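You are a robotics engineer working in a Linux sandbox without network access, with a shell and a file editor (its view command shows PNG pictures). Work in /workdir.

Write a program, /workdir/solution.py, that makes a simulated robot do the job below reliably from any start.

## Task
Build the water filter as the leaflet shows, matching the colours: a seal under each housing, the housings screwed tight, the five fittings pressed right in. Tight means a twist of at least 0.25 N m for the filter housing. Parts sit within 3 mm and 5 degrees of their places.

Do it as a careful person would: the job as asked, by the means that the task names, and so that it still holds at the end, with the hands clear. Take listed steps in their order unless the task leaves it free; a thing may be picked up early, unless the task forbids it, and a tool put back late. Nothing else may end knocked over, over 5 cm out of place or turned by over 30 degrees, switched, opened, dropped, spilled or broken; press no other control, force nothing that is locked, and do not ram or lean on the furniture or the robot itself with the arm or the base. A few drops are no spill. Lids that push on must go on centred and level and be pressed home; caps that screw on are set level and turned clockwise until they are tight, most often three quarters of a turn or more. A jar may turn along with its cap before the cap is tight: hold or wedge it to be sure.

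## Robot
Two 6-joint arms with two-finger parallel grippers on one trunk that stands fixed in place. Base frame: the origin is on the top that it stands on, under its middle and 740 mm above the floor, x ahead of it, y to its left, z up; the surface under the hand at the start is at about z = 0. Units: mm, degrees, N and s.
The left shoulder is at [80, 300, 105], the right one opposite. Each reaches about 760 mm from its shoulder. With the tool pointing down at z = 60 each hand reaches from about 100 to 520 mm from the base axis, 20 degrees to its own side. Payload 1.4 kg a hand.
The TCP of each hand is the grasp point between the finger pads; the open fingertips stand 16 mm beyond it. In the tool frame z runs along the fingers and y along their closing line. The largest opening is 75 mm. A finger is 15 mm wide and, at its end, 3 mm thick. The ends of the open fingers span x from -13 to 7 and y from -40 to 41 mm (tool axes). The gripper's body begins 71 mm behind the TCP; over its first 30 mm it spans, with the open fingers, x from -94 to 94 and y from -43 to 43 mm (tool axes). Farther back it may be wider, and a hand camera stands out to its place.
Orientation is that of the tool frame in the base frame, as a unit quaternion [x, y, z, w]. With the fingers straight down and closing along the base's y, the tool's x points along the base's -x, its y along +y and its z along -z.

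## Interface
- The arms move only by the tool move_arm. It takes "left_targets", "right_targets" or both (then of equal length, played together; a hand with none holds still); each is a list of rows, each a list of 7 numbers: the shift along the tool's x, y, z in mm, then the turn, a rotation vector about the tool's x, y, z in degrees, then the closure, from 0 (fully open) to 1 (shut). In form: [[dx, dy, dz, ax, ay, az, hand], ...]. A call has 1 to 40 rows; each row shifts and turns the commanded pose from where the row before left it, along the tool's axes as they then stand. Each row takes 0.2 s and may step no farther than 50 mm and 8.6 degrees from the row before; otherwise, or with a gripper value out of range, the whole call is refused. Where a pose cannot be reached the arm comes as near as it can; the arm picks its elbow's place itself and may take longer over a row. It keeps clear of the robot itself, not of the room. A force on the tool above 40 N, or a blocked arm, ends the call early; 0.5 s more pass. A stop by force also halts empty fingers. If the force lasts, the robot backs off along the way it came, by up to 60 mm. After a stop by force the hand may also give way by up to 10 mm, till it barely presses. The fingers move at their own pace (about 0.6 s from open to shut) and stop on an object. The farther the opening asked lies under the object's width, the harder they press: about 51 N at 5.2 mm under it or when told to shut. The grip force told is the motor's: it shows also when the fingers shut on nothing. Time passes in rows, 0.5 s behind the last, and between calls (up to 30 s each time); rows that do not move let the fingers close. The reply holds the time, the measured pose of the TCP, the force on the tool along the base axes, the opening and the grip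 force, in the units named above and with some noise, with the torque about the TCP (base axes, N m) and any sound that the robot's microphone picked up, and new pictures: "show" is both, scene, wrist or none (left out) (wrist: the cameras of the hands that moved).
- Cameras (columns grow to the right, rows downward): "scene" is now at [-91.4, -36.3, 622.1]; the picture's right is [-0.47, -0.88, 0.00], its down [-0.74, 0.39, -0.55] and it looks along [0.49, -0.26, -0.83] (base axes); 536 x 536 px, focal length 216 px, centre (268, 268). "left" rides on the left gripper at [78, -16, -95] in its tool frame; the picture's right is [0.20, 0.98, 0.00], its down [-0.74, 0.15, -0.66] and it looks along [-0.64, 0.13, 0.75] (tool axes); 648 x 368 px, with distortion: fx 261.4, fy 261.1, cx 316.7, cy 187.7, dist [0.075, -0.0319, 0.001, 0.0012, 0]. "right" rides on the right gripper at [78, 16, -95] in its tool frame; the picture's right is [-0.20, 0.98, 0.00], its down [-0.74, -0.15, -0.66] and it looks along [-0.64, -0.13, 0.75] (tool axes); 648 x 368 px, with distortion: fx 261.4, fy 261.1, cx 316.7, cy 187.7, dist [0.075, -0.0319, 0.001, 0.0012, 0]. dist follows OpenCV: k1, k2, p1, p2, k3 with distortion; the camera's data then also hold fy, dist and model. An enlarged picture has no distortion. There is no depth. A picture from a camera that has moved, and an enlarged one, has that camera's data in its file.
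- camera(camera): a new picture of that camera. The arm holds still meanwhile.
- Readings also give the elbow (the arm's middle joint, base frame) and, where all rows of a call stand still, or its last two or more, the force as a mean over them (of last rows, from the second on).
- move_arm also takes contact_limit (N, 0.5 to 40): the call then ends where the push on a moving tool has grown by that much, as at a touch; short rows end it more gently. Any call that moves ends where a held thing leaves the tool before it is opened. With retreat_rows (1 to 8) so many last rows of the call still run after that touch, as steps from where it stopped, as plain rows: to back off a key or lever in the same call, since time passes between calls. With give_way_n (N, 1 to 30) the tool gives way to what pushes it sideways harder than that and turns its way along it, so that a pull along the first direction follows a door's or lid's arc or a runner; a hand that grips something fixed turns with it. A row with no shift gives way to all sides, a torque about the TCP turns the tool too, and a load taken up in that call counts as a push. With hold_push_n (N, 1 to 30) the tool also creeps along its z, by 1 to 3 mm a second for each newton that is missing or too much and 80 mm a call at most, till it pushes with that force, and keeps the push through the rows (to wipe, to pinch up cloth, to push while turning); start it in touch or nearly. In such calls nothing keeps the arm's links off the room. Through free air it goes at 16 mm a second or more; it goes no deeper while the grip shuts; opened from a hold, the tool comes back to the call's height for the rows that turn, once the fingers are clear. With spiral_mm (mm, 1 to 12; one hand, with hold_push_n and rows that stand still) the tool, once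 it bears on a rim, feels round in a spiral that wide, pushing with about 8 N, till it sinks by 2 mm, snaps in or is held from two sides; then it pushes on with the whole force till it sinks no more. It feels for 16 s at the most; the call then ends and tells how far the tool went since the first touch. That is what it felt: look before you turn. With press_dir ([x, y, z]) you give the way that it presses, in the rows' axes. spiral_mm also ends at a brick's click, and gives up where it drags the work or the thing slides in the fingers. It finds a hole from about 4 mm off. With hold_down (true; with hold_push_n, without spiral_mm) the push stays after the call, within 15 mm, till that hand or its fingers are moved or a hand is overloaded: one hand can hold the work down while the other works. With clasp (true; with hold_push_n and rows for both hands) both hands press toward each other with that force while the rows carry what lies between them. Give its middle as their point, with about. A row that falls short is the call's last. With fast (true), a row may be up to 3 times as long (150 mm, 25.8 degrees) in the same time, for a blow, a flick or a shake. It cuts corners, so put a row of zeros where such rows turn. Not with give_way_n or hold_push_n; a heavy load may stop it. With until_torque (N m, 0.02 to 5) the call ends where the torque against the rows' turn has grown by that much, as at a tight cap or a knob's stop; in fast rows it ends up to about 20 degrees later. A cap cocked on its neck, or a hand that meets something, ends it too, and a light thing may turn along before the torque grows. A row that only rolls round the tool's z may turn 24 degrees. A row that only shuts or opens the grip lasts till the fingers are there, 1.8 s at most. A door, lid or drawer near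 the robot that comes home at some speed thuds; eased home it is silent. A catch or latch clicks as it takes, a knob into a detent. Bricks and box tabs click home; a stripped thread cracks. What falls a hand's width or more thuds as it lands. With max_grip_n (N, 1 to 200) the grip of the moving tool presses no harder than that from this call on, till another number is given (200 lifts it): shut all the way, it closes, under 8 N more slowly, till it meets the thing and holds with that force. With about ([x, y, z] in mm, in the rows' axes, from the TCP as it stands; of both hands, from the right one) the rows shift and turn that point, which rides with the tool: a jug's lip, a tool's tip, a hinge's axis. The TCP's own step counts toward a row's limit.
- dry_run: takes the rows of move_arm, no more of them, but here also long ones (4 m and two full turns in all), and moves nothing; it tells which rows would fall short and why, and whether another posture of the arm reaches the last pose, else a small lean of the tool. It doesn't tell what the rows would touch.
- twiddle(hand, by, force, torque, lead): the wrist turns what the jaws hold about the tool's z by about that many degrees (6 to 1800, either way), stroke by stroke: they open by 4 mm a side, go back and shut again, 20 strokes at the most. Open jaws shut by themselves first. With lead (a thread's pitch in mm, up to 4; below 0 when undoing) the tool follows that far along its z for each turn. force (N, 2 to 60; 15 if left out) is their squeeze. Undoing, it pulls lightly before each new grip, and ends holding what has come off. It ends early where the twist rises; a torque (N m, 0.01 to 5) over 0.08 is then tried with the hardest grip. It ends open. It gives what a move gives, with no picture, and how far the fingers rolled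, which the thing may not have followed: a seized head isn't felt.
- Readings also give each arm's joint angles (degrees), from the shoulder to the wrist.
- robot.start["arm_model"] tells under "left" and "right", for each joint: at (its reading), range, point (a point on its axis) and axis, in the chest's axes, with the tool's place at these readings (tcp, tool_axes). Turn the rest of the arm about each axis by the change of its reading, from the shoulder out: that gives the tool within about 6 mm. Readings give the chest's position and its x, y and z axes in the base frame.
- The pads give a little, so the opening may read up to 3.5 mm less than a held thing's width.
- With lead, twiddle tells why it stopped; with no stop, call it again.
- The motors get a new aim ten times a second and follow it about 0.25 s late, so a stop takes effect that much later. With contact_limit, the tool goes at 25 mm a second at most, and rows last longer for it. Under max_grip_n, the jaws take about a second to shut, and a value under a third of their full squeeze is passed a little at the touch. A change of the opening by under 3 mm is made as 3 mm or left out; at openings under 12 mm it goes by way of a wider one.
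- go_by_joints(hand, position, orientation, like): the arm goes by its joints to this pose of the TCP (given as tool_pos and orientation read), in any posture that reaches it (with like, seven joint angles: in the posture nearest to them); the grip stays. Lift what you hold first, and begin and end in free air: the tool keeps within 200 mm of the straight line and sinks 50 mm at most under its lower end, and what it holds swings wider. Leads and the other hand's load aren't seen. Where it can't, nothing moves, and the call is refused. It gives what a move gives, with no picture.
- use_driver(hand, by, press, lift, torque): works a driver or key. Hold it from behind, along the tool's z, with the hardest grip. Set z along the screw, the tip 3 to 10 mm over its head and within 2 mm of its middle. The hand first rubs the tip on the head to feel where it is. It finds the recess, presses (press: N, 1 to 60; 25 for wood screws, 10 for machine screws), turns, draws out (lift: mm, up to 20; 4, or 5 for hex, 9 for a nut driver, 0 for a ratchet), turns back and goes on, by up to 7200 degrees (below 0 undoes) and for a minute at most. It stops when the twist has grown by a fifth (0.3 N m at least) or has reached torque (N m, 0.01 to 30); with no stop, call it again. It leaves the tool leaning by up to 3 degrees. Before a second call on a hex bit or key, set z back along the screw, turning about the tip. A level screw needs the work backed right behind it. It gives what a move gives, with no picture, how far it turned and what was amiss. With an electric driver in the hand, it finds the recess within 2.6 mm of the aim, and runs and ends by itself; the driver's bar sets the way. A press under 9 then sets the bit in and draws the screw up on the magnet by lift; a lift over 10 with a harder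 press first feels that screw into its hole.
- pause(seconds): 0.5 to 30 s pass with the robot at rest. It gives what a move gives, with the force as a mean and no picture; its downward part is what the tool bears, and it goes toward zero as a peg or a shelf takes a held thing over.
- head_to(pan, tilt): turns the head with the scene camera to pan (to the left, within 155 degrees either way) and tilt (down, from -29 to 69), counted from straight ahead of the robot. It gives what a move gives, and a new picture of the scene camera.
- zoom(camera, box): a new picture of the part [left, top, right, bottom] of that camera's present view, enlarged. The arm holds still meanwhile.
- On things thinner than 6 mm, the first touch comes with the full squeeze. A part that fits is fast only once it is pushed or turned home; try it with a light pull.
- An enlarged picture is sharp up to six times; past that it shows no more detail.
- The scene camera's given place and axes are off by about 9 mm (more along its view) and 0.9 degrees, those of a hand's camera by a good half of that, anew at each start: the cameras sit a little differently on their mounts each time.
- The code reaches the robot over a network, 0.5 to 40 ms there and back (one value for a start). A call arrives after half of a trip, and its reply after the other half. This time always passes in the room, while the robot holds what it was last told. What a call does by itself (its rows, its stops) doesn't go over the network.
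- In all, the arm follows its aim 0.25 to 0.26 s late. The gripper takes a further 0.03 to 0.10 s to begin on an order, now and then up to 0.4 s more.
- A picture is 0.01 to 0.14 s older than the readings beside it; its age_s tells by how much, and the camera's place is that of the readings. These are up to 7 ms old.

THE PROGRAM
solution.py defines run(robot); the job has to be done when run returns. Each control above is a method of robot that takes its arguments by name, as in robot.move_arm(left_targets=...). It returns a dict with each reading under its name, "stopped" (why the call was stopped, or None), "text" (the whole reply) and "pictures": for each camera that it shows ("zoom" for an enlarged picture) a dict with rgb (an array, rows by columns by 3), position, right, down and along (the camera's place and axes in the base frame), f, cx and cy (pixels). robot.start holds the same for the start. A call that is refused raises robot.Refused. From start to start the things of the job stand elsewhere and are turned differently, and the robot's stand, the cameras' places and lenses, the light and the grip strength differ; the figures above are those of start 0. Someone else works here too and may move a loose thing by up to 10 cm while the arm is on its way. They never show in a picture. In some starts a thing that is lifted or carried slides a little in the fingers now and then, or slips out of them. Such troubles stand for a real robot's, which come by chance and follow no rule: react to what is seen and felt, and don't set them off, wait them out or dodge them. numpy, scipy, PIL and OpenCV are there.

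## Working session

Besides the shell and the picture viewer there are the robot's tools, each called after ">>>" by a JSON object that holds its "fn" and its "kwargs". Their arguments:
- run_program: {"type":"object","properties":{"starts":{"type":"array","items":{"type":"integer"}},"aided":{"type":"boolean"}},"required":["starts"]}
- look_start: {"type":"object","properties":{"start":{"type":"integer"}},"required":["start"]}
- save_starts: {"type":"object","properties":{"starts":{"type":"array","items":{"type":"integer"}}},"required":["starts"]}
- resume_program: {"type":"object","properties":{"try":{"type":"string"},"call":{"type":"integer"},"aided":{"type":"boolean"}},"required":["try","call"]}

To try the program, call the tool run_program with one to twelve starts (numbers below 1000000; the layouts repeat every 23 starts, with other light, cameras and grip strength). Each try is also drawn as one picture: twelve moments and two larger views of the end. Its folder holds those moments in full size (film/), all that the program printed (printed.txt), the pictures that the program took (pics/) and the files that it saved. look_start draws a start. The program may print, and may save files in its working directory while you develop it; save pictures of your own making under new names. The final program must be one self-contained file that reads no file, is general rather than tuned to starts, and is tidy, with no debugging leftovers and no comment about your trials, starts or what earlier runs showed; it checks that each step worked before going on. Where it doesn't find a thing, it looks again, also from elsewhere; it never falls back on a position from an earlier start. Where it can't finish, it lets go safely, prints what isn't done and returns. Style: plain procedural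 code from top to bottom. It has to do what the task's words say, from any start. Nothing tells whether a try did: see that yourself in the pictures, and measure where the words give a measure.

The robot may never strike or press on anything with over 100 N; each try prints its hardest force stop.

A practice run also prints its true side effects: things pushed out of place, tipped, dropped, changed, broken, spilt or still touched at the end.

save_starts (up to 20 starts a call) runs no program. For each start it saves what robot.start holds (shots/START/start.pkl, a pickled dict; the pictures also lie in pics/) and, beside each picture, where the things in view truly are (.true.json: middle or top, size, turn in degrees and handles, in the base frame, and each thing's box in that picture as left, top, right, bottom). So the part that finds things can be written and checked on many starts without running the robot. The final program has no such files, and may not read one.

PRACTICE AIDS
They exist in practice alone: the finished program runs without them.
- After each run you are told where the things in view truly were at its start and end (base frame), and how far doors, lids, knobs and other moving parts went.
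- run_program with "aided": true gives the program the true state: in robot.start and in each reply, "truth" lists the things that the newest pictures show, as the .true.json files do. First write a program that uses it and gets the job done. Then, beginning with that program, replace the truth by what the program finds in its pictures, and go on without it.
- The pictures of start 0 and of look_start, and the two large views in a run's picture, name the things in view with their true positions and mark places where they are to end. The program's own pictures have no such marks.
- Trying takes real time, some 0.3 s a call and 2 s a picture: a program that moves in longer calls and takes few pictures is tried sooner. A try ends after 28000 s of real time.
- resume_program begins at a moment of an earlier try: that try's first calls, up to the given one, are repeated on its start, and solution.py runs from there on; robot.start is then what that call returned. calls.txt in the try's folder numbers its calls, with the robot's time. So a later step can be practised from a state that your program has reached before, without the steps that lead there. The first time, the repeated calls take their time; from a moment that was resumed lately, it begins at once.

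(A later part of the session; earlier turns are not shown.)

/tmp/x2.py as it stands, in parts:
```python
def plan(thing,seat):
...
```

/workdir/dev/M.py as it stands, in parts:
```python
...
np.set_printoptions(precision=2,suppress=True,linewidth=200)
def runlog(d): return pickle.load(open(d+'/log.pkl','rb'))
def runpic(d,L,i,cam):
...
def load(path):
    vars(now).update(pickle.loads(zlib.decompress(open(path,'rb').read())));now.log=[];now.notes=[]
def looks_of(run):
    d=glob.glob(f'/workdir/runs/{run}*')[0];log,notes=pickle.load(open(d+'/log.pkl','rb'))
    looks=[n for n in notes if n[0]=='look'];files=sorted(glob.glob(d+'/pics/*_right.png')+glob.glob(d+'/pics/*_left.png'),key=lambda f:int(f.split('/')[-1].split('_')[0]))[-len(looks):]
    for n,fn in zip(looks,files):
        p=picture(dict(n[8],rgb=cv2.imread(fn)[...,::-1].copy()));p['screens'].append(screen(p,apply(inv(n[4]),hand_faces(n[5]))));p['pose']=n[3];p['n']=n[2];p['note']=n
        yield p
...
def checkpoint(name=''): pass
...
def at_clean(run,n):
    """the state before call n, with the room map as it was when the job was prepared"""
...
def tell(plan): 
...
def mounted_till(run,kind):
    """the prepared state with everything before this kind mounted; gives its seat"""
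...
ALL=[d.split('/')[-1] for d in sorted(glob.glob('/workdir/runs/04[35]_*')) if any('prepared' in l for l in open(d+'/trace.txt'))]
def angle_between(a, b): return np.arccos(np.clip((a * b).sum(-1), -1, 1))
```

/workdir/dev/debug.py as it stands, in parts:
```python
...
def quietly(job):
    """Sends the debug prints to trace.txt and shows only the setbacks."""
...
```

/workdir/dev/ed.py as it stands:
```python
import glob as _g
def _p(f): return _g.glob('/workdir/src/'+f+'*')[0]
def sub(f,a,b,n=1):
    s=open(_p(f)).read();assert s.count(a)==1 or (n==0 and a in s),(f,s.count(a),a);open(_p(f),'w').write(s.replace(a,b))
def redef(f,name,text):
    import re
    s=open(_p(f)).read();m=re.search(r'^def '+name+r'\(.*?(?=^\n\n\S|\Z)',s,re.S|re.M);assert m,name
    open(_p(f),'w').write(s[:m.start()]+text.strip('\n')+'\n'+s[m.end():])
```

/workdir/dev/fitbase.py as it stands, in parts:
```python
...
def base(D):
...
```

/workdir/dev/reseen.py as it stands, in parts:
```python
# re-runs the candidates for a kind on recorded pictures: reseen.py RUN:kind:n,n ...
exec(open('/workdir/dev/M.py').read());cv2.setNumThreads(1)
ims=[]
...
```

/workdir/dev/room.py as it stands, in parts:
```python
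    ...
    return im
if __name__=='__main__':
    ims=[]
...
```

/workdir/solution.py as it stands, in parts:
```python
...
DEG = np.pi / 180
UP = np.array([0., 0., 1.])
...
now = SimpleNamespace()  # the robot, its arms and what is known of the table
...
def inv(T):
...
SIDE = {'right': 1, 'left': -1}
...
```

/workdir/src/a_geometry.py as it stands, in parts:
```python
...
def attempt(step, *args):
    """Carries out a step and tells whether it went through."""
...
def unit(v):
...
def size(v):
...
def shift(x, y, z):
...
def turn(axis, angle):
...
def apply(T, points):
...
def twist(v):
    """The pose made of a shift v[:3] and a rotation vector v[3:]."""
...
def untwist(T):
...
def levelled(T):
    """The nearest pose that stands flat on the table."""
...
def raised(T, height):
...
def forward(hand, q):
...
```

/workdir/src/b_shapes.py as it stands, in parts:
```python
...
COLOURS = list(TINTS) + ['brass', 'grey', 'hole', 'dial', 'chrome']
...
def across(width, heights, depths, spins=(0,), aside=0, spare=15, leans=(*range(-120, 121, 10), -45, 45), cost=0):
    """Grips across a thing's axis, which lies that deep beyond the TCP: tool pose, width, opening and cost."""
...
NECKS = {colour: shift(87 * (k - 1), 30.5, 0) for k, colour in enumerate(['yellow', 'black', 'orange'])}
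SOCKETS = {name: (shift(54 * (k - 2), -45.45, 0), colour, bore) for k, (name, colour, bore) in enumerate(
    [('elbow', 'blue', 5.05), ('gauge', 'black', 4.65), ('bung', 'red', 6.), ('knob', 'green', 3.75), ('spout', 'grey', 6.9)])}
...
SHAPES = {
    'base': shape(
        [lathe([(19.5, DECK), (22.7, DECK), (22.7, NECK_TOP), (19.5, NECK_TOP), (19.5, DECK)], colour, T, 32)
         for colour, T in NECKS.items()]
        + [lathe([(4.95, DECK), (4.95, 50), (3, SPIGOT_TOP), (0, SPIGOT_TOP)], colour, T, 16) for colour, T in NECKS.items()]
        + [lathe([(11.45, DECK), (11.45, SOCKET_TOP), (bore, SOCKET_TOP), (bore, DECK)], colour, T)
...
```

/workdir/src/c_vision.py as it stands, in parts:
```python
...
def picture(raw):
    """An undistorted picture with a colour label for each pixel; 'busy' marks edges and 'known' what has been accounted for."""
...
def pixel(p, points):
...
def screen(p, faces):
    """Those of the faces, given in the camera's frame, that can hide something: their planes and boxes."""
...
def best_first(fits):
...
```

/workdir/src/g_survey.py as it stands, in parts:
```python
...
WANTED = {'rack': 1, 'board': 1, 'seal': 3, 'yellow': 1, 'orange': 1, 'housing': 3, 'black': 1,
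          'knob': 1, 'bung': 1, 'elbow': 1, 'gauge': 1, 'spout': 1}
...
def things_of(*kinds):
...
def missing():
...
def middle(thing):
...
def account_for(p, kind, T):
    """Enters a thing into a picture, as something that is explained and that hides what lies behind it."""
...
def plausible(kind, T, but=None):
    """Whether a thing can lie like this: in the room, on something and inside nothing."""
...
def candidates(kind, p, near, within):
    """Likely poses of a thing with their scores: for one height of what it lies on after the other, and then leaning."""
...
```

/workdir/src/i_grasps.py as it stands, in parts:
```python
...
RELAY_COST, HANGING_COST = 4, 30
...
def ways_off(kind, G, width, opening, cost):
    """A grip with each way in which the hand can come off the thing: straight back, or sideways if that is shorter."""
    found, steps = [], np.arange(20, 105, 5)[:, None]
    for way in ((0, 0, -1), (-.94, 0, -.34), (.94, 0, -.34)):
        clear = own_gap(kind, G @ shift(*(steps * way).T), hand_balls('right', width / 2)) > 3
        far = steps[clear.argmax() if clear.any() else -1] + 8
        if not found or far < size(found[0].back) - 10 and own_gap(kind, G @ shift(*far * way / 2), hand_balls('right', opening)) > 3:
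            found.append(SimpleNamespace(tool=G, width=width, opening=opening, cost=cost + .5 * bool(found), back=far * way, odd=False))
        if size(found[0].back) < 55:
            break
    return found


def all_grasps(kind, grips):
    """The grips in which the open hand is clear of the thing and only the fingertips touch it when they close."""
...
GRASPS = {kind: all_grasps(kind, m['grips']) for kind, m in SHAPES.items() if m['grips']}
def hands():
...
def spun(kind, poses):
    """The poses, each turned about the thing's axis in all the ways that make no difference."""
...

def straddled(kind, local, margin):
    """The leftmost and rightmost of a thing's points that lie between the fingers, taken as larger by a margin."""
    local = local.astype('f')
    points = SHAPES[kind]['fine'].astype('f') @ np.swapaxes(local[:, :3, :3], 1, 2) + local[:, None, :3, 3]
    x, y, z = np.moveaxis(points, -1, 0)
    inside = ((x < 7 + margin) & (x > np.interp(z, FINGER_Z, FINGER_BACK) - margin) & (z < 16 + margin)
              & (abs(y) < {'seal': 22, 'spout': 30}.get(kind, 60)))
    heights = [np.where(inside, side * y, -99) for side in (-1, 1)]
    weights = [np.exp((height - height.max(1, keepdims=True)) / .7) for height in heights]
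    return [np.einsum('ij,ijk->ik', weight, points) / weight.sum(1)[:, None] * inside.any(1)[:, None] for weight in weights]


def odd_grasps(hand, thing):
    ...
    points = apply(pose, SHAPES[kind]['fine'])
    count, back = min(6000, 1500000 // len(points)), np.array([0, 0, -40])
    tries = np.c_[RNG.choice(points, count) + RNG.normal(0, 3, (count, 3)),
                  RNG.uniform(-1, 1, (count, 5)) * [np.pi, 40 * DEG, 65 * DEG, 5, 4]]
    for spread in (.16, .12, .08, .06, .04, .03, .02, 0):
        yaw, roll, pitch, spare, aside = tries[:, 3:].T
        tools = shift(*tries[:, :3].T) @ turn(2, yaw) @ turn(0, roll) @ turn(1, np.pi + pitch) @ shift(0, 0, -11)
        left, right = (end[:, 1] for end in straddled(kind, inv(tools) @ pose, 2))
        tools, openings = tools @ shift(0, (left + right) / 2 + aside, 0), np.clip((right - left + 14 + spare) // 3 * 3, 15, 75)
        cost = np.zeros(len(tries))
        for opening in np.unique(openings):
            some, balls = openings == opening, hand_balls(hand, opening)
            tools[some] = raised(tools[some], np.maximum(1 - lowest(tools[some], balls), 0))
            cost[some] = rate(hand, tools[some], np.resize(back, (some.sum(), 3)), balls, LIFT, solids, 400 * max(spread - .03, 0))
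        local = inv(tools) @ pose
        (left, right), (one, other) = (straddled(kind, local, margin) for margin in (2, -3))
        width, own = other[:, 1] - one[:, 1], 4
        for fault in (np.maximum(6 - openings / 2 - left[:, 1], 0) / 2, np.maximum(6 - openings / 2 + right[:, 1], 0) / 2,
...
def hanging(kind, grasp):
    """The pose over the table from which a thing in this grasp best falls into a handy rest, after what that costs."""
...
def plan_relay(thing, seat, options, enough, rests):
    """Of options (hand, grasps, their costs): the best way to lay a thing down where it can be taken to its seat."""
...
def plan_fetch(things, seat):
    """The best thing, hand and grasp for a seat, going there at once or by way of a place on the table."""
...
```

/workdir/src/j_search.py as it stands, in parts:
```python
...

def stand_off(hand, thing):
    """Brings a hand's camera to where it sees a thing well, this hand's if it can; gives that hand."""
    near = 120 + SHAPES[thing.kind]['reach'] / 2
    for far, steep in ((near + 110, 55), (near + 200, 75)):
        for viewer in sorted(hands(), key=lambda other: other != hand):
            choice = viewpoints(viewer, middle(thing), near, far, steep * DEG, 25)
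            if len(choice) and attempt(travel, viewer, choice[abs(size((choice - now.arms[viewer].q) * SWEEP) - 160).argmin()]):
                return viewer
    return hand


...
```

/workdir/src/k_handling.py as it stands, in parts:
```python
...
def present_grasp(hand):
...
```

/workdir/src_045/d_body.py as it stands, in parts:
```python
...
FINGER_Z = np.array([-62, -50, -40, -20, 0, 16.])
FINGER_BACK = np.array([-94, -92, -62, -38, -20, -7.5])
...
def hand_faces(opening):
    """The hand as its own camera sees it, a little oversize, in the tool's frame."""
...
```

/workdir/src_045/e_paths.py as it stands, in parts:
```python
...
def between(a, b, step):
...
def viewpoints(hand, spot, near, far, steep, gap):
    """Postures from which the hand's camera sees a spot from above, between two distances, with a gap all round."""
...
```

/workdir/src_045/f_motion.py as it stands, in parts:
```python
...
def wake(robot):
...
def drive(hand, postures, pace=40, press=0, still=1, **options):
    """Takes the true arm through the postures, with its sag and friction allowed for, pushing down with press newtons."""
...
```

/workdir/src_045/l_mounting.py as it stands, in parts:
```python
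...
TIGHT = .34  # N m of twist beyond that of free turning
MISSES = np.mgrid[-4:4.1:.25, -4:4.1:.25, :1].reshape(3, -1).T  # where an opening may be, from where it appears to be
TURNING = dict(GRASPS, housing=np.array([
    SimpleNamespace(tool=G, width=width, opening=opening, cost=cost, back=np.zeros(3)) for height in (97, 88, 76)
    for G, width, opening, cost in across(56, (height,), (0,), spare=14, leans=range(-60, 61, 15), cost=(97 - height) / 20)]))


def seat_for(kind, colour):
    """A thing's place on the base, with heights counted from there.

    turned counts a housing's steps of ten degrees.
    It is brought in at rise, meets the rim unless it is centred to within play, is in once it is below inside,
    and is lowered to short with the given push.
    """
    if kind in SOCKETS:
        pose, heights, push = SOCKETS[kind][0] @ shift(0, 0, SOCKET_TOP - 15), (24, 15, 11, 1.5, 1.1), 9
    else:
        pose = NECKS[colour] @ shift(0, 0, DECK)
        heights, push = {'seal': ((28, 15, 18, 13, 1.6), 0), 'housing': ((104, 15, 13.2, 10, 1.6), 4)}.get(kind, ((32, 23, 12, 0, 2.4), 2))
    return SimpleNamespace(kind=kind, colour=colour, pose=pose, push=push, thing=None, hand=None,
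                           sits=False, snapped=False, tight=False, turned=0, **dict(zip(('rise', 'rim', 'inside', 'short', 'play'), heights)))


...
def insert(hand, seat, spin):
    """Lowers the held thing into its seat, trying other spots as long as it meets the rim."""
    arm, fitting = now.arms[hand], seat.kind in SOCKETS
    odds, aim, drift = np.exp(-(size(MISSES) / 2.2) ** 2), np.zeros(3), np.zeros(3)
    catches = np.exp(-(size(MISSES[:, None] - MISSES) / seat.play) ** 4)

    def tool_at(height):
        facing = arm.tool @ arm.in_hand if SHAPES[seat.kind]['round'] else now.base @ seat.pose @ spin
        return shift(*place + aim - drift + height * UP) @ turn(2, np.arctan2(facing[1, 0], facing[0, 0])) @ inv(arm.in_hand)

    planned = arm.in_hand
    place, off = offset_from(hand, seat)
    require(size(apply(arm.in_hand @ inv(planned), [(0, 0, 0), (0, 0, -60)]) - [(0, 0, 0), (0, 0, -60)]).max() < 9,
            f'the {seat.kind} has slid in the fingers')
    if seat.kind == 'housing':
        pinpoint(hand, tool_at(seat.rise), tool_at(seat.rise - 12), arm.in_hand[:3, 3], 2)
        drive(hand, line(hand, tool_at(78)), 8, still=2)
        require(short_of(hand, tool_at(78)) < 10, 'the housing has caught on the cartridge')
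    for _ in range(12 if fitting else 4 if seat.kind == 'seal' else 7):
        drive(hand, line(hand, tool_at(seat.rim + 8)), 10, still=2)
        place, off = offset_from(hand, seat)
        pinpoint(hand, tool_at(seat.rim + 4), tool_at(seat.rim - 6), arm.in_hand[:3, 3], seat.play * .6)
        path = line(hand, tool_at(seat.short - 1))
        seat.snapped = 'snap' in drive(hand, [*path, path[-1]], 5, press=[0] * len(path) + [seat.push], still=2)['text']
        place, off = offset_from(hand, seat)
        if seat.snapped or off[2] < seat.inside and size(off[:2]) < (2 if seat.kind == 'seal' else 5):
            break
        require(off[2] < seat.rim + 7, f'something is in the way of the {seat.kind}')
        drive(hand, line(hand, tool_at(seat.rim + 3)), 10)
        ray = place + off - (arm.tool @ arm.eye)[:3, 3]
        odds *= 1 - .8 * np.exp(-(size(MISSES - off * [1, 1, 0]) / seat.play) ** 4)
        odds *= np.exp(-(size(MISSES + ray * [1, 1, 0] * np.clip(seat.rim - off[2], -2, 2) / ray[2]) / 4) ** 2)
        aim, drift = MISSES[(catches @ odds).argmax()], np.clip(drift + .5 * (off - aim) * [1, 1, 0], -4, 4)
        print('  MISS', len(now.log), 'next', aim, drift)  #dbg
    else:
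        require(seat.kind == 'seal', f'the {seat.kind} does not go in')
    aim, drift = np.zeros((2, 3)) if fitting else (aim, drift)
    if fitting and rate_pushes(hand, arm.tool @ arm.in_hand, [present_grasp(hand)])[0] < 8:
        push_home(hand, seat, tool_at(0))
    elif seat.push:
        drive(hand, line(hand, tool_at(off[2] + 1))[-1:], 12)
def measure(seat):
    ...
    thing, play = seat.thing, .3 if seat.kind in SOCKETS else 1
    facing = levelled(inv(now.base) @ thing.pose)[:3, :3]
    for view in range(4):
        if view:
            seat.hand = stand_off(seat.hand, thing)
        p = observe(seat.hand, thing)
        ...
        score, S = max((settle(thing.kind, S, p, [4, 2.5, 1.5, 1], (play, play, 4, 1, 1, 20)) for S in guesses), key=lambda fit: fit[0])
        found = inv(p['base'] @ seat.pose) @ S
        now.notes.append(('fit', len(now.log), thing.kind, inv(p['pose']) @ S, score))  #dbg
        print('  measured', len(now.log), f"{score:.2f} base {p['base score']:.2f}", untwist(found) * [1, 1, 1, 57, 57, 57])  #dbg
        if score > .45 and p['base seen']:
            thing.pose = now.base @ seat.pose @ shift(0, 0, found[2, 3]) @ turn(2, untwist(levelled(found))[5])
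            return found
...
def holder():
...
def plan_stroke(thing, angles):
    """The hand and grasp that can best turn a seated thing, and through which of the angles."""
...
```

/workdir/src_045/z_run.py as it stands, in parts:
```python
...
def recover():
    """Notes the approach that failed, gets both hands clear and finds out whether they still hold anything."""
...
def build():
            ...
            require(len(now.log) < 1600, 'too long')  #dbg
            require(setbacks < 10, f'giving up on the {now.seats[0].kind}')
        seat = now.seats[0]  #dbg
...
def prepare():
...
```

View /tmp/a.png

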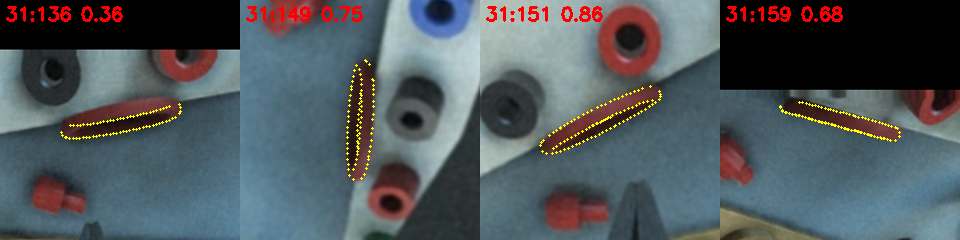

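```bash
cd /workdir; cat > dev/hard.py <<'EOF'
# plans for things as a recorded picture shows them: hard.py RUN:kind:n ...
exec(open('/workdir/dev/M.py').read());cv2.setNumThreads(1)
def picture_at(run,want,kind):
    d=glob.glob(f'/workdir/runs/{run}*')[0];log,notes=pickle.load(open(d+'/log.pkl','rb'))
    looks=[n for n in notes if n[0]=='look'];files=sorted(glob.glob(d+'/pics/*_right.png')+glob.glob(d+'/pics/*_left.png'),key=lambda f:int(f.split('/')[-1].split('_')[0]))[-len(looks):]
    n,fn=min(zip(looks,files),key=lambda x:abs(x[0][2]-want));at_clean(run,n[2])
    p=picture(dict(n[8],rgb=cv2.imread(fn)[...,::-1].copy()));p['pose']=n[3];faces=apply(inv(n[4]),hand_faces(n[5]));p['screens'].append(screen(p,faces))
    for uv in pixel(p, faces[faces[..., 2].min(1) > 5]): cv2.fillConvexPoly(p['known'], np.round(uv).astype(np.int32), 1)
    p['known'] &= p['label'] == COLOURS.index('black')
    for a in now.arms.values(): a.held=None
    now.things=[t for t in now.things if t.pose is not None and (t.kind!=kind or t.seat)]
    for t in now.things: account_for(p,t.kind,t.pose)
    account_for(p,'base',now.base);now.hints=[(kind,n[3][:3,3]*[1,1,0],110)]
    return p
def trial(th):
    seat=seat_for(th.kind,SOCKETS[th.kind][1] if th.kind in SOCKETS else th.kind if th.kind in NECKS else next((s.colour for s in now.seats if s.kind==th.kind and not s.sits),'black'))
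    for k in range(4):
        t0=time.time();plan=plan_fetch([th],seat);tell(plan)
        if not plan or plan.place is None: break
        arm=now.arms[plan.hand];arm.held,arm.in_hand,arm.grasp,arm.opening=th,inv(plan.grasp.tool),plan.grasp,plan.grasp.width;th.pose=None
        options=[(plan.hand,[present_grasp(plan.hand)],np.zeros(1))]
        lay=plan_relay(th,seat,options,RELAY_COST+2,SHAPES[th.kind]['rests'][:2]);hung=False
        if not lay or lay.cost>2*HANGING_COST:
            c,pose=hanging(th.kind,present_grasp(plan.hand));lay=plan_relay(th,seat,options,50,[pose]) or lay;hung=round(c,1)
        print('      lay',lay and (round(lay.cost,1),'hung',hung,lay.place[:3,3].round(),lay.place[2,:3]),'%.0fs'%(time.time()-t0))
        arm.held=None
        if not lay: break
        R=spun(th.kind,SHAPES[th.kind]['rests']).reshape(-1,4,4);r=R[(R[:,2,:3]@lay.place[2,:3]).argmax()]
        T=lay.place@twist([0,0,0,*unit(np.cross(r[2,:3],lay.place[2,:3]))*angle_between(r[2,:3],lay.place[2,:3])])
        th.pose=raised(T,-apply(T,SHAPES[th.kind]['corners'])[:,2].min())
if __name__=='__main__' and len(sys.argv)>1 and ':' in sys.argv[1]:
  for a in sys.argv[1:]:
    run,kind,n=a.split(':');p=picture_at(run,int(n),kind)
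    fits=best_first([f for fits in candidates(kind,p,p['pose'][:3,3],420) for f in fits if plausible(kind,f[1])])
    th=SimpleNamespace(kind=kind,pose=fits[0][1],seat=None,doubtful=False,trouble=dict.fromkeys(SIDE,0));now.things.append(th)
    print(a,'%.2f'%fits[0][0],middle(th),th.pose[:3,2]);trial(th)
EOF
python dev/hard.py 045_start37:seal:225 043_start31:seal:151 043_start30:seal:157 045_start41:knob:949 045_start43:bung:648
```

```text
045_start37:seal:225 0.47 [ 374.73 -204.55   22.89] [0.78 0.02 0.63]
   plan (np.float64(35.5), 'right', 'relay', 'odd', array([-0.79,  0.02, -0.61]), array([12.99, -1.6 , -0.79]))
      lay (np.float64(5.5), 'hung', np.float64(1.4), array([ 162., -130.,   13.]), array([-0.36, -0.11,  0.93])) 7s
   plan (np.float64(-0.0), 'right', '', '', array([-0.,  0., -1.]), array([  0., -26.,  18.]))
043_start31:seal:151 0.86 [ 296.59 -134.39   28.13] [0.93 0.2  0.32]
   plan (np.float64(35.9), 'left', 'relay', 'odd', array([-0.53,  0.5 , -0.68]), array([ 9.65, 20.95, 25.01]))
      lay (np.float64(4.6), 'hung', np.float64(1.0), array([174.,  92.,   6.]), array([-0.09,  0.2 ,  0.98])) 8s
   plan (np.float64(-0.0), 'right', '', '', array([-0.,  0., -1.]), array([  0., -26.,  18.]))
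043_start30:seal:157 0.60 [460.61   4.76  13.63] [-0.24 -0.14  0.96]
   plan (np.float64(-0.0), 'right', '', '', array([-0.,  0., -1.]), array([  0., -26.,  18.]))
045_start41:knob:949 0.43 [ 231.15 -441.1    22.61] [-0.33 -0.45 -0.83]
   plan (np.float64(38.8), 'right', 'relay', 'odd', array([0.21, 0.25, 0.95]), array([  3.7 ,  -7.45, -11.31]))
      lay (np.float64(48.5), 'hung', np.float64(2.9), array([126.,  91.,  36.]), array([-0.45, -0.74, -0.5 ])) 5s
   plan (np.float64(7.7), 'left', 'relay', '', array([ 0.98,  0.  , -0.17]), array([-27.57,   0.  ,   7.86]))
      lay (np.float64(7.5), 'hung', False, array([170.,  96.,   2.]), array([0.87, 0.  , 0.5 ])) 3s
   plan (np.float64(3.5), 'right', '', '', array([ 0.34,  0.  , -0.94]), array([-9.58,  0.  , 33.31]))
045_start43:bung:648 0.69 [ 659.53 -412.44    9.86] [-0.89 -0.34  0.31]
   plan (np.float64(29.3), 'right', 'relay', 'odd', array([-0.21, -0.22, -0.95]), array([-2.64,  3.06, 42.29]))
      lay (np.float64(8.6), 'hung', False, array([333., -13.,   0.]), array([0., 0., 1.])) 16s
   plan (np.float64(1.6), 'right', '', '', array([ 0.17,  0.  , -0.98]), array([-4.34,  0.  , 37.12]))
```

```bash
cd /workdir; cat > /tmp/e3.py <<'EOF'
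exec(open('/workdir/dev/ed.py').read())
sub('i', """    inside = ((x < 7 + margin) & (x > np.interp(z, FINGER_Z, FINGER_BACK) - margin) & (z < 16 + margin)
              & (abs(y) < {'seal': 22, 'spout': 30}.get(kind, 60)))
""", """    inside = (x < 7 + margin) & (x > np.interp(z, FINGER_Z, FINGER_BACK) - margin) & (z < 16 + margin) & (abs(y) < widest(kind) / 2 + 10)
""")
sub('i', '''def straddled(''', '''def widest(kind):
    """The largest opening with which the fingers take a thing by one of its parts only."""
    return {'seal': 24, 'spout': 39}.get(kind, 75)


def straddled(''')
sub('i', """        tools, openings = tools @ shift(0, (left + right) / 2 + aside, 0), np.clip((right - left + 14 + spare) // 3 * 3, 15, 75)
""", """        tools = tools @ shift(0, (left + right) / 2 + aside, 0)
        openings = np.clip((right - left + 14 + spare) // 3 * 3, 15, widest(kind))
""")
# spout and measuring
sub('l', """(24, 15, 11, 1.5, 1.1), 9""", """(24, 15, 8.3 if kind == 'spout' else 11, 1.5, 1.1), 9""")
sub('l', "MISSES = np.mgrid[-4:4.1:.25, -4:4.1:.25, :1]", "MISSES = np.mgrid[-5.6:5.7:.35, -5.6:5.7:.35, :1]")
sub('l', "odds, aim, drift = np.exp(-(size(MISSES) / 2.2) ** 2), np.zeros(3), np.zeros(3)", "odds, aim, drift = (1 + (size(MISSES) / 3.5) ** 2) ** -3, np.zeros(3), np.zeros(3)")
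sub('l', "for _ in range(12 if fitting else", "for _ in range(14 if fitting else")
sub('l', """        odds *= 1 - .8 * np.exp(-(size(MISSES - off * [1, 1, 0]) / seat.play) ** 4)
""", """        for spot, weight in ((off, .75), (aim, .4)):
            odds *= 1 - weight * np.exp(-(size(MISSES - spot * [1, 1, 0]) / seat.play) ** 4)
""")
sub('l', "np.clip(drift + .5 * (off - aim) * [1, 1, 0], -4, 4)", "np.clip(drift + .35 * (off - aim) * [1, 1, 0], -4, 4)")
sub('l', """    for G, width, opening, cost in across(56, (height,), (0,), spare=14, leans=range(-60, 61, 15), cost=(97 - height) / 20)]))
""", """    for G, width, opening, cost in across(56, (height,), (0,), spare=14, leans=range(-60, 61, 15), cost=(97 - height) / 20)]))
TURNING['spout'] = np.r_[[SimpleNamespace(**dict(vars(grasp), cost=grasp.cost + 15 * (grasp.width < 10))) for grasp in GRASPS['spout']],
                         all_grasps('spout', across(9.4, (131,), (2,), (90,), 0, 24, range(-50, 51, 10), 1))]
""")
sub('z', "setbacks < 10", "setbacks < 20")
EOF
python /tmp/e3.py; python dev/hard.py 045_start37:seal:225 043_start31:seal:151; sed -n '/^def across/,/^def lying/p' src/b_shapes.py
```

```text
045_start37:seal:225 0.47 [ 374.73 -204.55   22.89] [0.78 0.02 0.63]
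   plan (np.float64(36.3), 'right', 'relay', 'odd', array([-0.74,  0.17, -0.65]), array([ 9.1 , 26.6 , 15.81]))
      lay (np.float64(4.4), 'hung', np.float64(1.1), array([  93., -102.,    8.]), array([-0.31, -0.05,  0.95])) 6s
   plan (np.float64(-0.0), 'right', '', '', array([-0.,  0., -1.]), array([ 0., 26., 18.]))
043_start31:seal:151 0.86 [ 296.59 -134.39   28.13] [0.93 0.2  0.32]
   plan (np.float64(35.7), 'left', 'relay', 'odd', array([-0.55,  0.39, -0.74]), array([ 8.96, 23.14, 23.39]))
      lay (np.float64(4.2), 'hung', np.float64(0.9), array([146.,  94.,   7.]), array([-0.11,  0.25,  0.96])) 6s
   plan (np.float64(-0.0), 'right', '', '', array([-0.,  0., -1.]), array([ 0., 26., 18.]))
def across(width, heights, depths, spins=(0,), aside=0, spare=15, leans=(*range(-120, 121, 10), -45, 45), cost=0):
    """Grips across a thing's axis, which lies that deep beyond the TCP: tool pose, width, opening and cost."""
    return [(turn(2, spin * DEG) @ shift(0, aside, height) @ turn(1, (180 + lean) * DEG) @ shift(0, 0, -depth),
             width, min(width + spare, 75), cost + .06 * depth)
            for spin in spins for height in heights for depth in depths for lean in leans]


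def lying(m, angles):
```

```bash
cd /workdir; cat > /tmp/e3.py <<'EOF'
exec(open('/workdir/dev/ed.py').read())
sub('l', """TURNING['spout'] = np.r_[[SimpleNamespace(**dict(vars(grasp), cost=grasp.cost + 15 * (grasp.width < 10))) for grasp in GRASPS['spout']],
                         all_grasps('spout', across(9.4, (131,), (2,), (90,), 0, 24, range(-50, 51, 10), 1))]
""", """TURNING['spout'] = np.r_[  # by its neck, else by its body; the upright pipe slips in the fingers
    all_grasps('spout', [(shift(0, -36, 0) @ G, *rest) for G, *rest in across(9.4, (131,), (2,), (90, 270), 0, 24, range(-60, 61, 10))]),
    [SimpleNamespace(**dict(vars(grasp), cost=grasp.cost + (15 if grasp.width < 10 else 2))) for grasp in GRASPS['spout']]]
""")
sub('j', '''def stand_off(''', '''def tells_turn(thing, cameras):
    """Whether cameras at these poses show a seated thing whole, and from where its turn can be told, if that matters."""
    m, local = SHAPES[thing.kind], inv(cameras) @ thing.pose
    x, y, z = np.moveaxis(local[..., :3, :3] @ m['dots'].T + local[..., :3, 3:], -2, 0)
    framed = ((abs(x) < 1.1 * z) & (y > -.66 * z) & (y < .3 * z))[..., m['dots'][:, 2] > 24].all(-1)
    return framed & (abs(unit(inv(local)[..., :3, 3] - m['dots'].max(0) * UP)[..., 0]) < .75) | m['round'] | (not thing.seat)


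def stand_off(''')
sub('j', """            choice = viewpoints(viewer, middle(thing), near, far, steep * DEG, 25)
""", """            choice = viewpoints(viewer, spot, near, far, steep * DEG, 25)
            choice = choice[tells_turn(thing, forward(viewer, choice) @ now.arms[viewer].eye)]
""")
sub('j', """    near = 120 + SHAPES[thing.kind]['reach'] / 2
""", """    near, spot = 120 + SHAPES[thing.kind]['reach'] / 2, apply(thing.pose, SHAPES[thing.kind]['dots'].mean(0))
""")
sub('l', """    facing = levelled(inv(now.base) @ thing.pose)[:3, :3]
""", """    facing, found = levelled(inv(now.base) @ thing.pose)[:3, :3], None
""")
sub('l', """        found = inv(p['base'] @ seat.pose) @ S
        now.notes""", """        now.notes""")
sub('l', """base {p['base score']:.2f}", untwist(found) * [1, 1, 1, 57, 57, 57])  #dbg
        if score > .45 and p['base seen']:
""", """base {p['base score']:.2f}", untwist(inv(p['base'] @ seat.pose) @ S) * [1, 1, 1, 57, 57, 57], tells_turn(thing, p['pose']))  #dbg
        if score > .45 and p['base seen']:
            found = inv(p['base'] @ seat.pose) @ S
""")
sub('l', """            return found
    return None
""", """            if tells_turn(thing, p['pose']):
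                break
    return found
""")
EOF
python /tmp/e3.py; cat > /tmp/t.py <<'EOF'
exec(open('/workdir/dev/M.py').read());cv2.setNumThreads(1)
print(len(TURNING['spout']),len(GRASPS['spout']))
for run in ALL[::2]:
    seat=mounted_till(run,'knob');out=run[-2:]
    for kind in ('elbow','spout'):
        th=things_of(kind)[0];near, spot = 120 + SHAPES[kind]['reach'] / 2, apply(th.pose, SHAPES[kind]['dots'].mean(0))
        n=[]
        for far, steep in ((near + 110, 55), (near + 200, 75)):
            for h in hands():
                c=viewpoints(h,spot,near,far,steep*DEG,25);n.append('%d/%d'%(tells_turn(th,forward(h,c)@now.arms[h].eye).sum(),len(c)))
        out+=' '+kind+' '+' '.join(n)
    print(out);t0=time.time()
    for a in (8,160):
        th.pose=now.base@th.seat.pose@turn(2,a*DEG);plan_stroke(th,np.linspace(0,-a*DEG,2+a//10))
    print('   %.0fs'%(time.time()-t0))
EOF
python /tmp/t.py
```

```text
712 686
23 elbow 67/67 134/154 58/61 137/254 spout 13/20 4/5 3/10 3/46
STROKE 46 4.2 right [-0.5   0.   -0.87] [ 34.32   0.   133.45] [ 0. -8.]
STROKE 46 6.0 right [-0.34  0.   -0.94] [ 78.63  -0.   112.79] [  0.   -75.29]
   0s
25 elbow 80/80 179/211 60/61 150/272 spout 3/5 9/9 2/4 10/52
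STROKE 56 3.6 right [-0.34  0.   -0.94] [ 10.98   0.   137.41] [ 0. -8.]
STROKE 56 6.2 right [-0.34  0.   -0.94] [ 78.63  -0.   112.79] [  0.   -75.29]
   0s
27 elbow 20/22 8/8 18/19 14/20 spout 123/147 175/211 92/148 173/255
STROKE 67 3.1 right [-0.5   0.   -0.87] [96.68 -0.   97.45] [ 0. -8.]
STROKE 67 5.9 left [-0.5   0.   -0.87] [ 34.32   0.   133.45] [  0.   -75.29]
   1s
29 elbow 99/99 164/177 109/118 182/222 spout 0/0 95/135 0/1 92/220
STROKE 52 3.2 right [-0.34  0.   -0.94] [ 10.98   0.   137.41] [ 0. -8.]
STROKE 52 5.8 left [-0.77  0.   -0.64] [123.49  -0.    58.63] [  0.   -94.12]
   1s
31 elbow 10/10 30/31 8/8 34/37 spout 85/102 118/178 54/69 101/240
STROKE 71 2.9 right [-0.5   0.   -0.87] [96.68 -0.   97.45] [ 0. -8.]
STROKE 71 4.5 left [-0.5   0.   -0.87] [ 34.32   0.   133.45] [   0.   -103.53]
   1s
33 elbow 167/196 178/278 spout 7/12 24/67
STROKE 31 34.2 left [-1.  0.  0.] [72.  0.  3.] [ 0. -8.]
STROKE 31 49.9 left [-0.94  0.   -0.34] [27.25 -0.   17.92] [ 0.   -9.41]
   0s
35 elbow 101/105 158/172 129/136 197/251 spout 0/0 57/84 0/0 96/233
STROKE 48 3.3 right [-0.5   0.   -0.87] [ 34.32   0.   133.45] [ 0. -8.]
STROKE 48 12.6 right [ 0.64  0.   -0.77] [-18.64  -0.    30.22] [  0.   -47.06]
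   1s
37 elbow 101/104 129/149 88/89 165/221 spout 0/0 65/94 0/0 90/219
STROKE 45 3.1 right [-0.34  0.   -0.94] [ 10.98   0.   137.41] [ 0. -8.]
STROKE 45 7.5 left [-0.87  0.   -0.5 ] [131.45  -0.    36.32] [  0.   -84.71]
   1s
39 elbow 114/117 149/160 107/110 163/220 spout 0/0 81/125 0/0 82/222
STROKE 49 3.1 right [-0.34  0.   -0.94] [ 10.98   0.   137.41] [ 0. -8.]
STROKE 49 7.5 left [-0.87  0.   -0.5 ] [131.45  -0.    36.32] [  0.   -84.71]
   1s
41 elbow 105/106 198/209 97/101 204/262 spout 0/0 76/113 0/0 118/246
STROKE 69 3.5 right [-0.34  0.   -0.94] [ 10.98   0.   137.41] [ 0. -8.]
STROKE 69 7.5 left [-0.87  0.   -0.5 ] [131.45  -0.    36.32] [  0.   -84.71]
   1s
43 elbow 105/107 203/225 114/117 176/271 spout 0/0 33/48 0/0 56/193
STROKE 71 3.4 right [-0.5   0.   -0.87] [ 34.32   0.   133.45] [ 0. -8.]
STROKE 71 10.3 right [-0.5   0.   -0.87] [96.68 -0.   97.45] [  0.   -47.06]
   0s
45 elbow 90/94 176/193 91/99 171/225 spout 0/0 95/133 0/0 75/215
STROKE 47 3.5 right [-0.34  0.   -0.94] [ 10.98   0.   137.41] [ 0. -8.]
STROKE 47 7.4 left [-0.87  0.   -0.5 ] [131.45  -0.    36.32] [  0.   -84.71]
   1s
```

```bash
cd /workdir; grep -h -E "slipped out|did not come along|has slid" runs/04[35]*/trace.txt | sort | uniq -c; cat > dev/stress.py <<'EOF'
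DROP = np.random.default_rng(int(time.time() * 1000) % 100000)
pending = []
real_route = route


def route(hand, start, goal, balls, solids):
    path, arm = real_route(hand, start, goal, balls, solids), now.arms[hand]
    if path is None or not arm.held or not pending:
        return path
    pending.clear()
    fine = np.concatenate([between(a, b, 35) for a, b in zip([start, *path], path)] + [path[-1:]] * 2)
    k = int(DROP.uniform(0, .9) * (len(fine) - 2)) + 1
    drive(hand, fine[:k])
    print('DROP', len(now.log), arm.held.kind, arm.tool[:3, 3])
    arm.closure = max(1 - (arm.opening + 16) / 75, 0)
    drive(hand, fine[k:k + 4], still=2)
    arm.closure = 1.
    return fine[min(k + 4, len(fine) - 1):]


def tighten(seat):
    seat.tight = True


def stress(robot):
    wake(robot)
    prepare()
    group = GROUP(int(abs(now.base[0, 3]) * 1000))
    seats = now.seats[:14]
    seats = seats[:9] if group == 'A' else seats[6:]
    print('GROUP', group)
    for k, seat in enumerate(seats):
        now.seats, now.failures, began, setbacks = seats[k:], [], len(now.log), 0
        pending[:] = [1] if (group == 'A' and (seat.kind == 'seal' or DROP.random() < .6)) or seat.kind in SOCKETS else []
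        while not attempt(complete, seat):
            recover()
            setbacks += 1
            if setbacks > 6 or len(now.log) > began + 170:
                print('Setback: GAVE UP', seat.kind)
                print('   at', len(now.log))
                checkpoint('gave up')
                pending.clear()
                if holder():
                    attempt(lay_down, holder(), seat)
                if seat.kind in missing():
                    WANTED[seat.kind] -= 1
                break
        checkpoint('done ' + seat.kind)
        if len(now.log) > LIMIT or holder():
            break
    for hand in SIDE:
        attempt(park, hand)


def run(robot):
    quietly(lambda: stress(robot))


GROUP, LIMIT = (lambda n: 'AB'[n % 5 > 1]), 620
EOF
python build.py dev/stress.py; python dev/names.py
```

```text
      1 Setback: the bung has slipped out
      1 Setback: the elbow has slipped out
      2 Setback: the housing has slid in the fingers
      2 Setback: the housing has slipped out
      1 Setback: the knob has slid in the fingers
      3 Setback: the seal has slipped out
      2 Setback: the spout has slid in the fingers
2440 lines
unused {'restore'}
```

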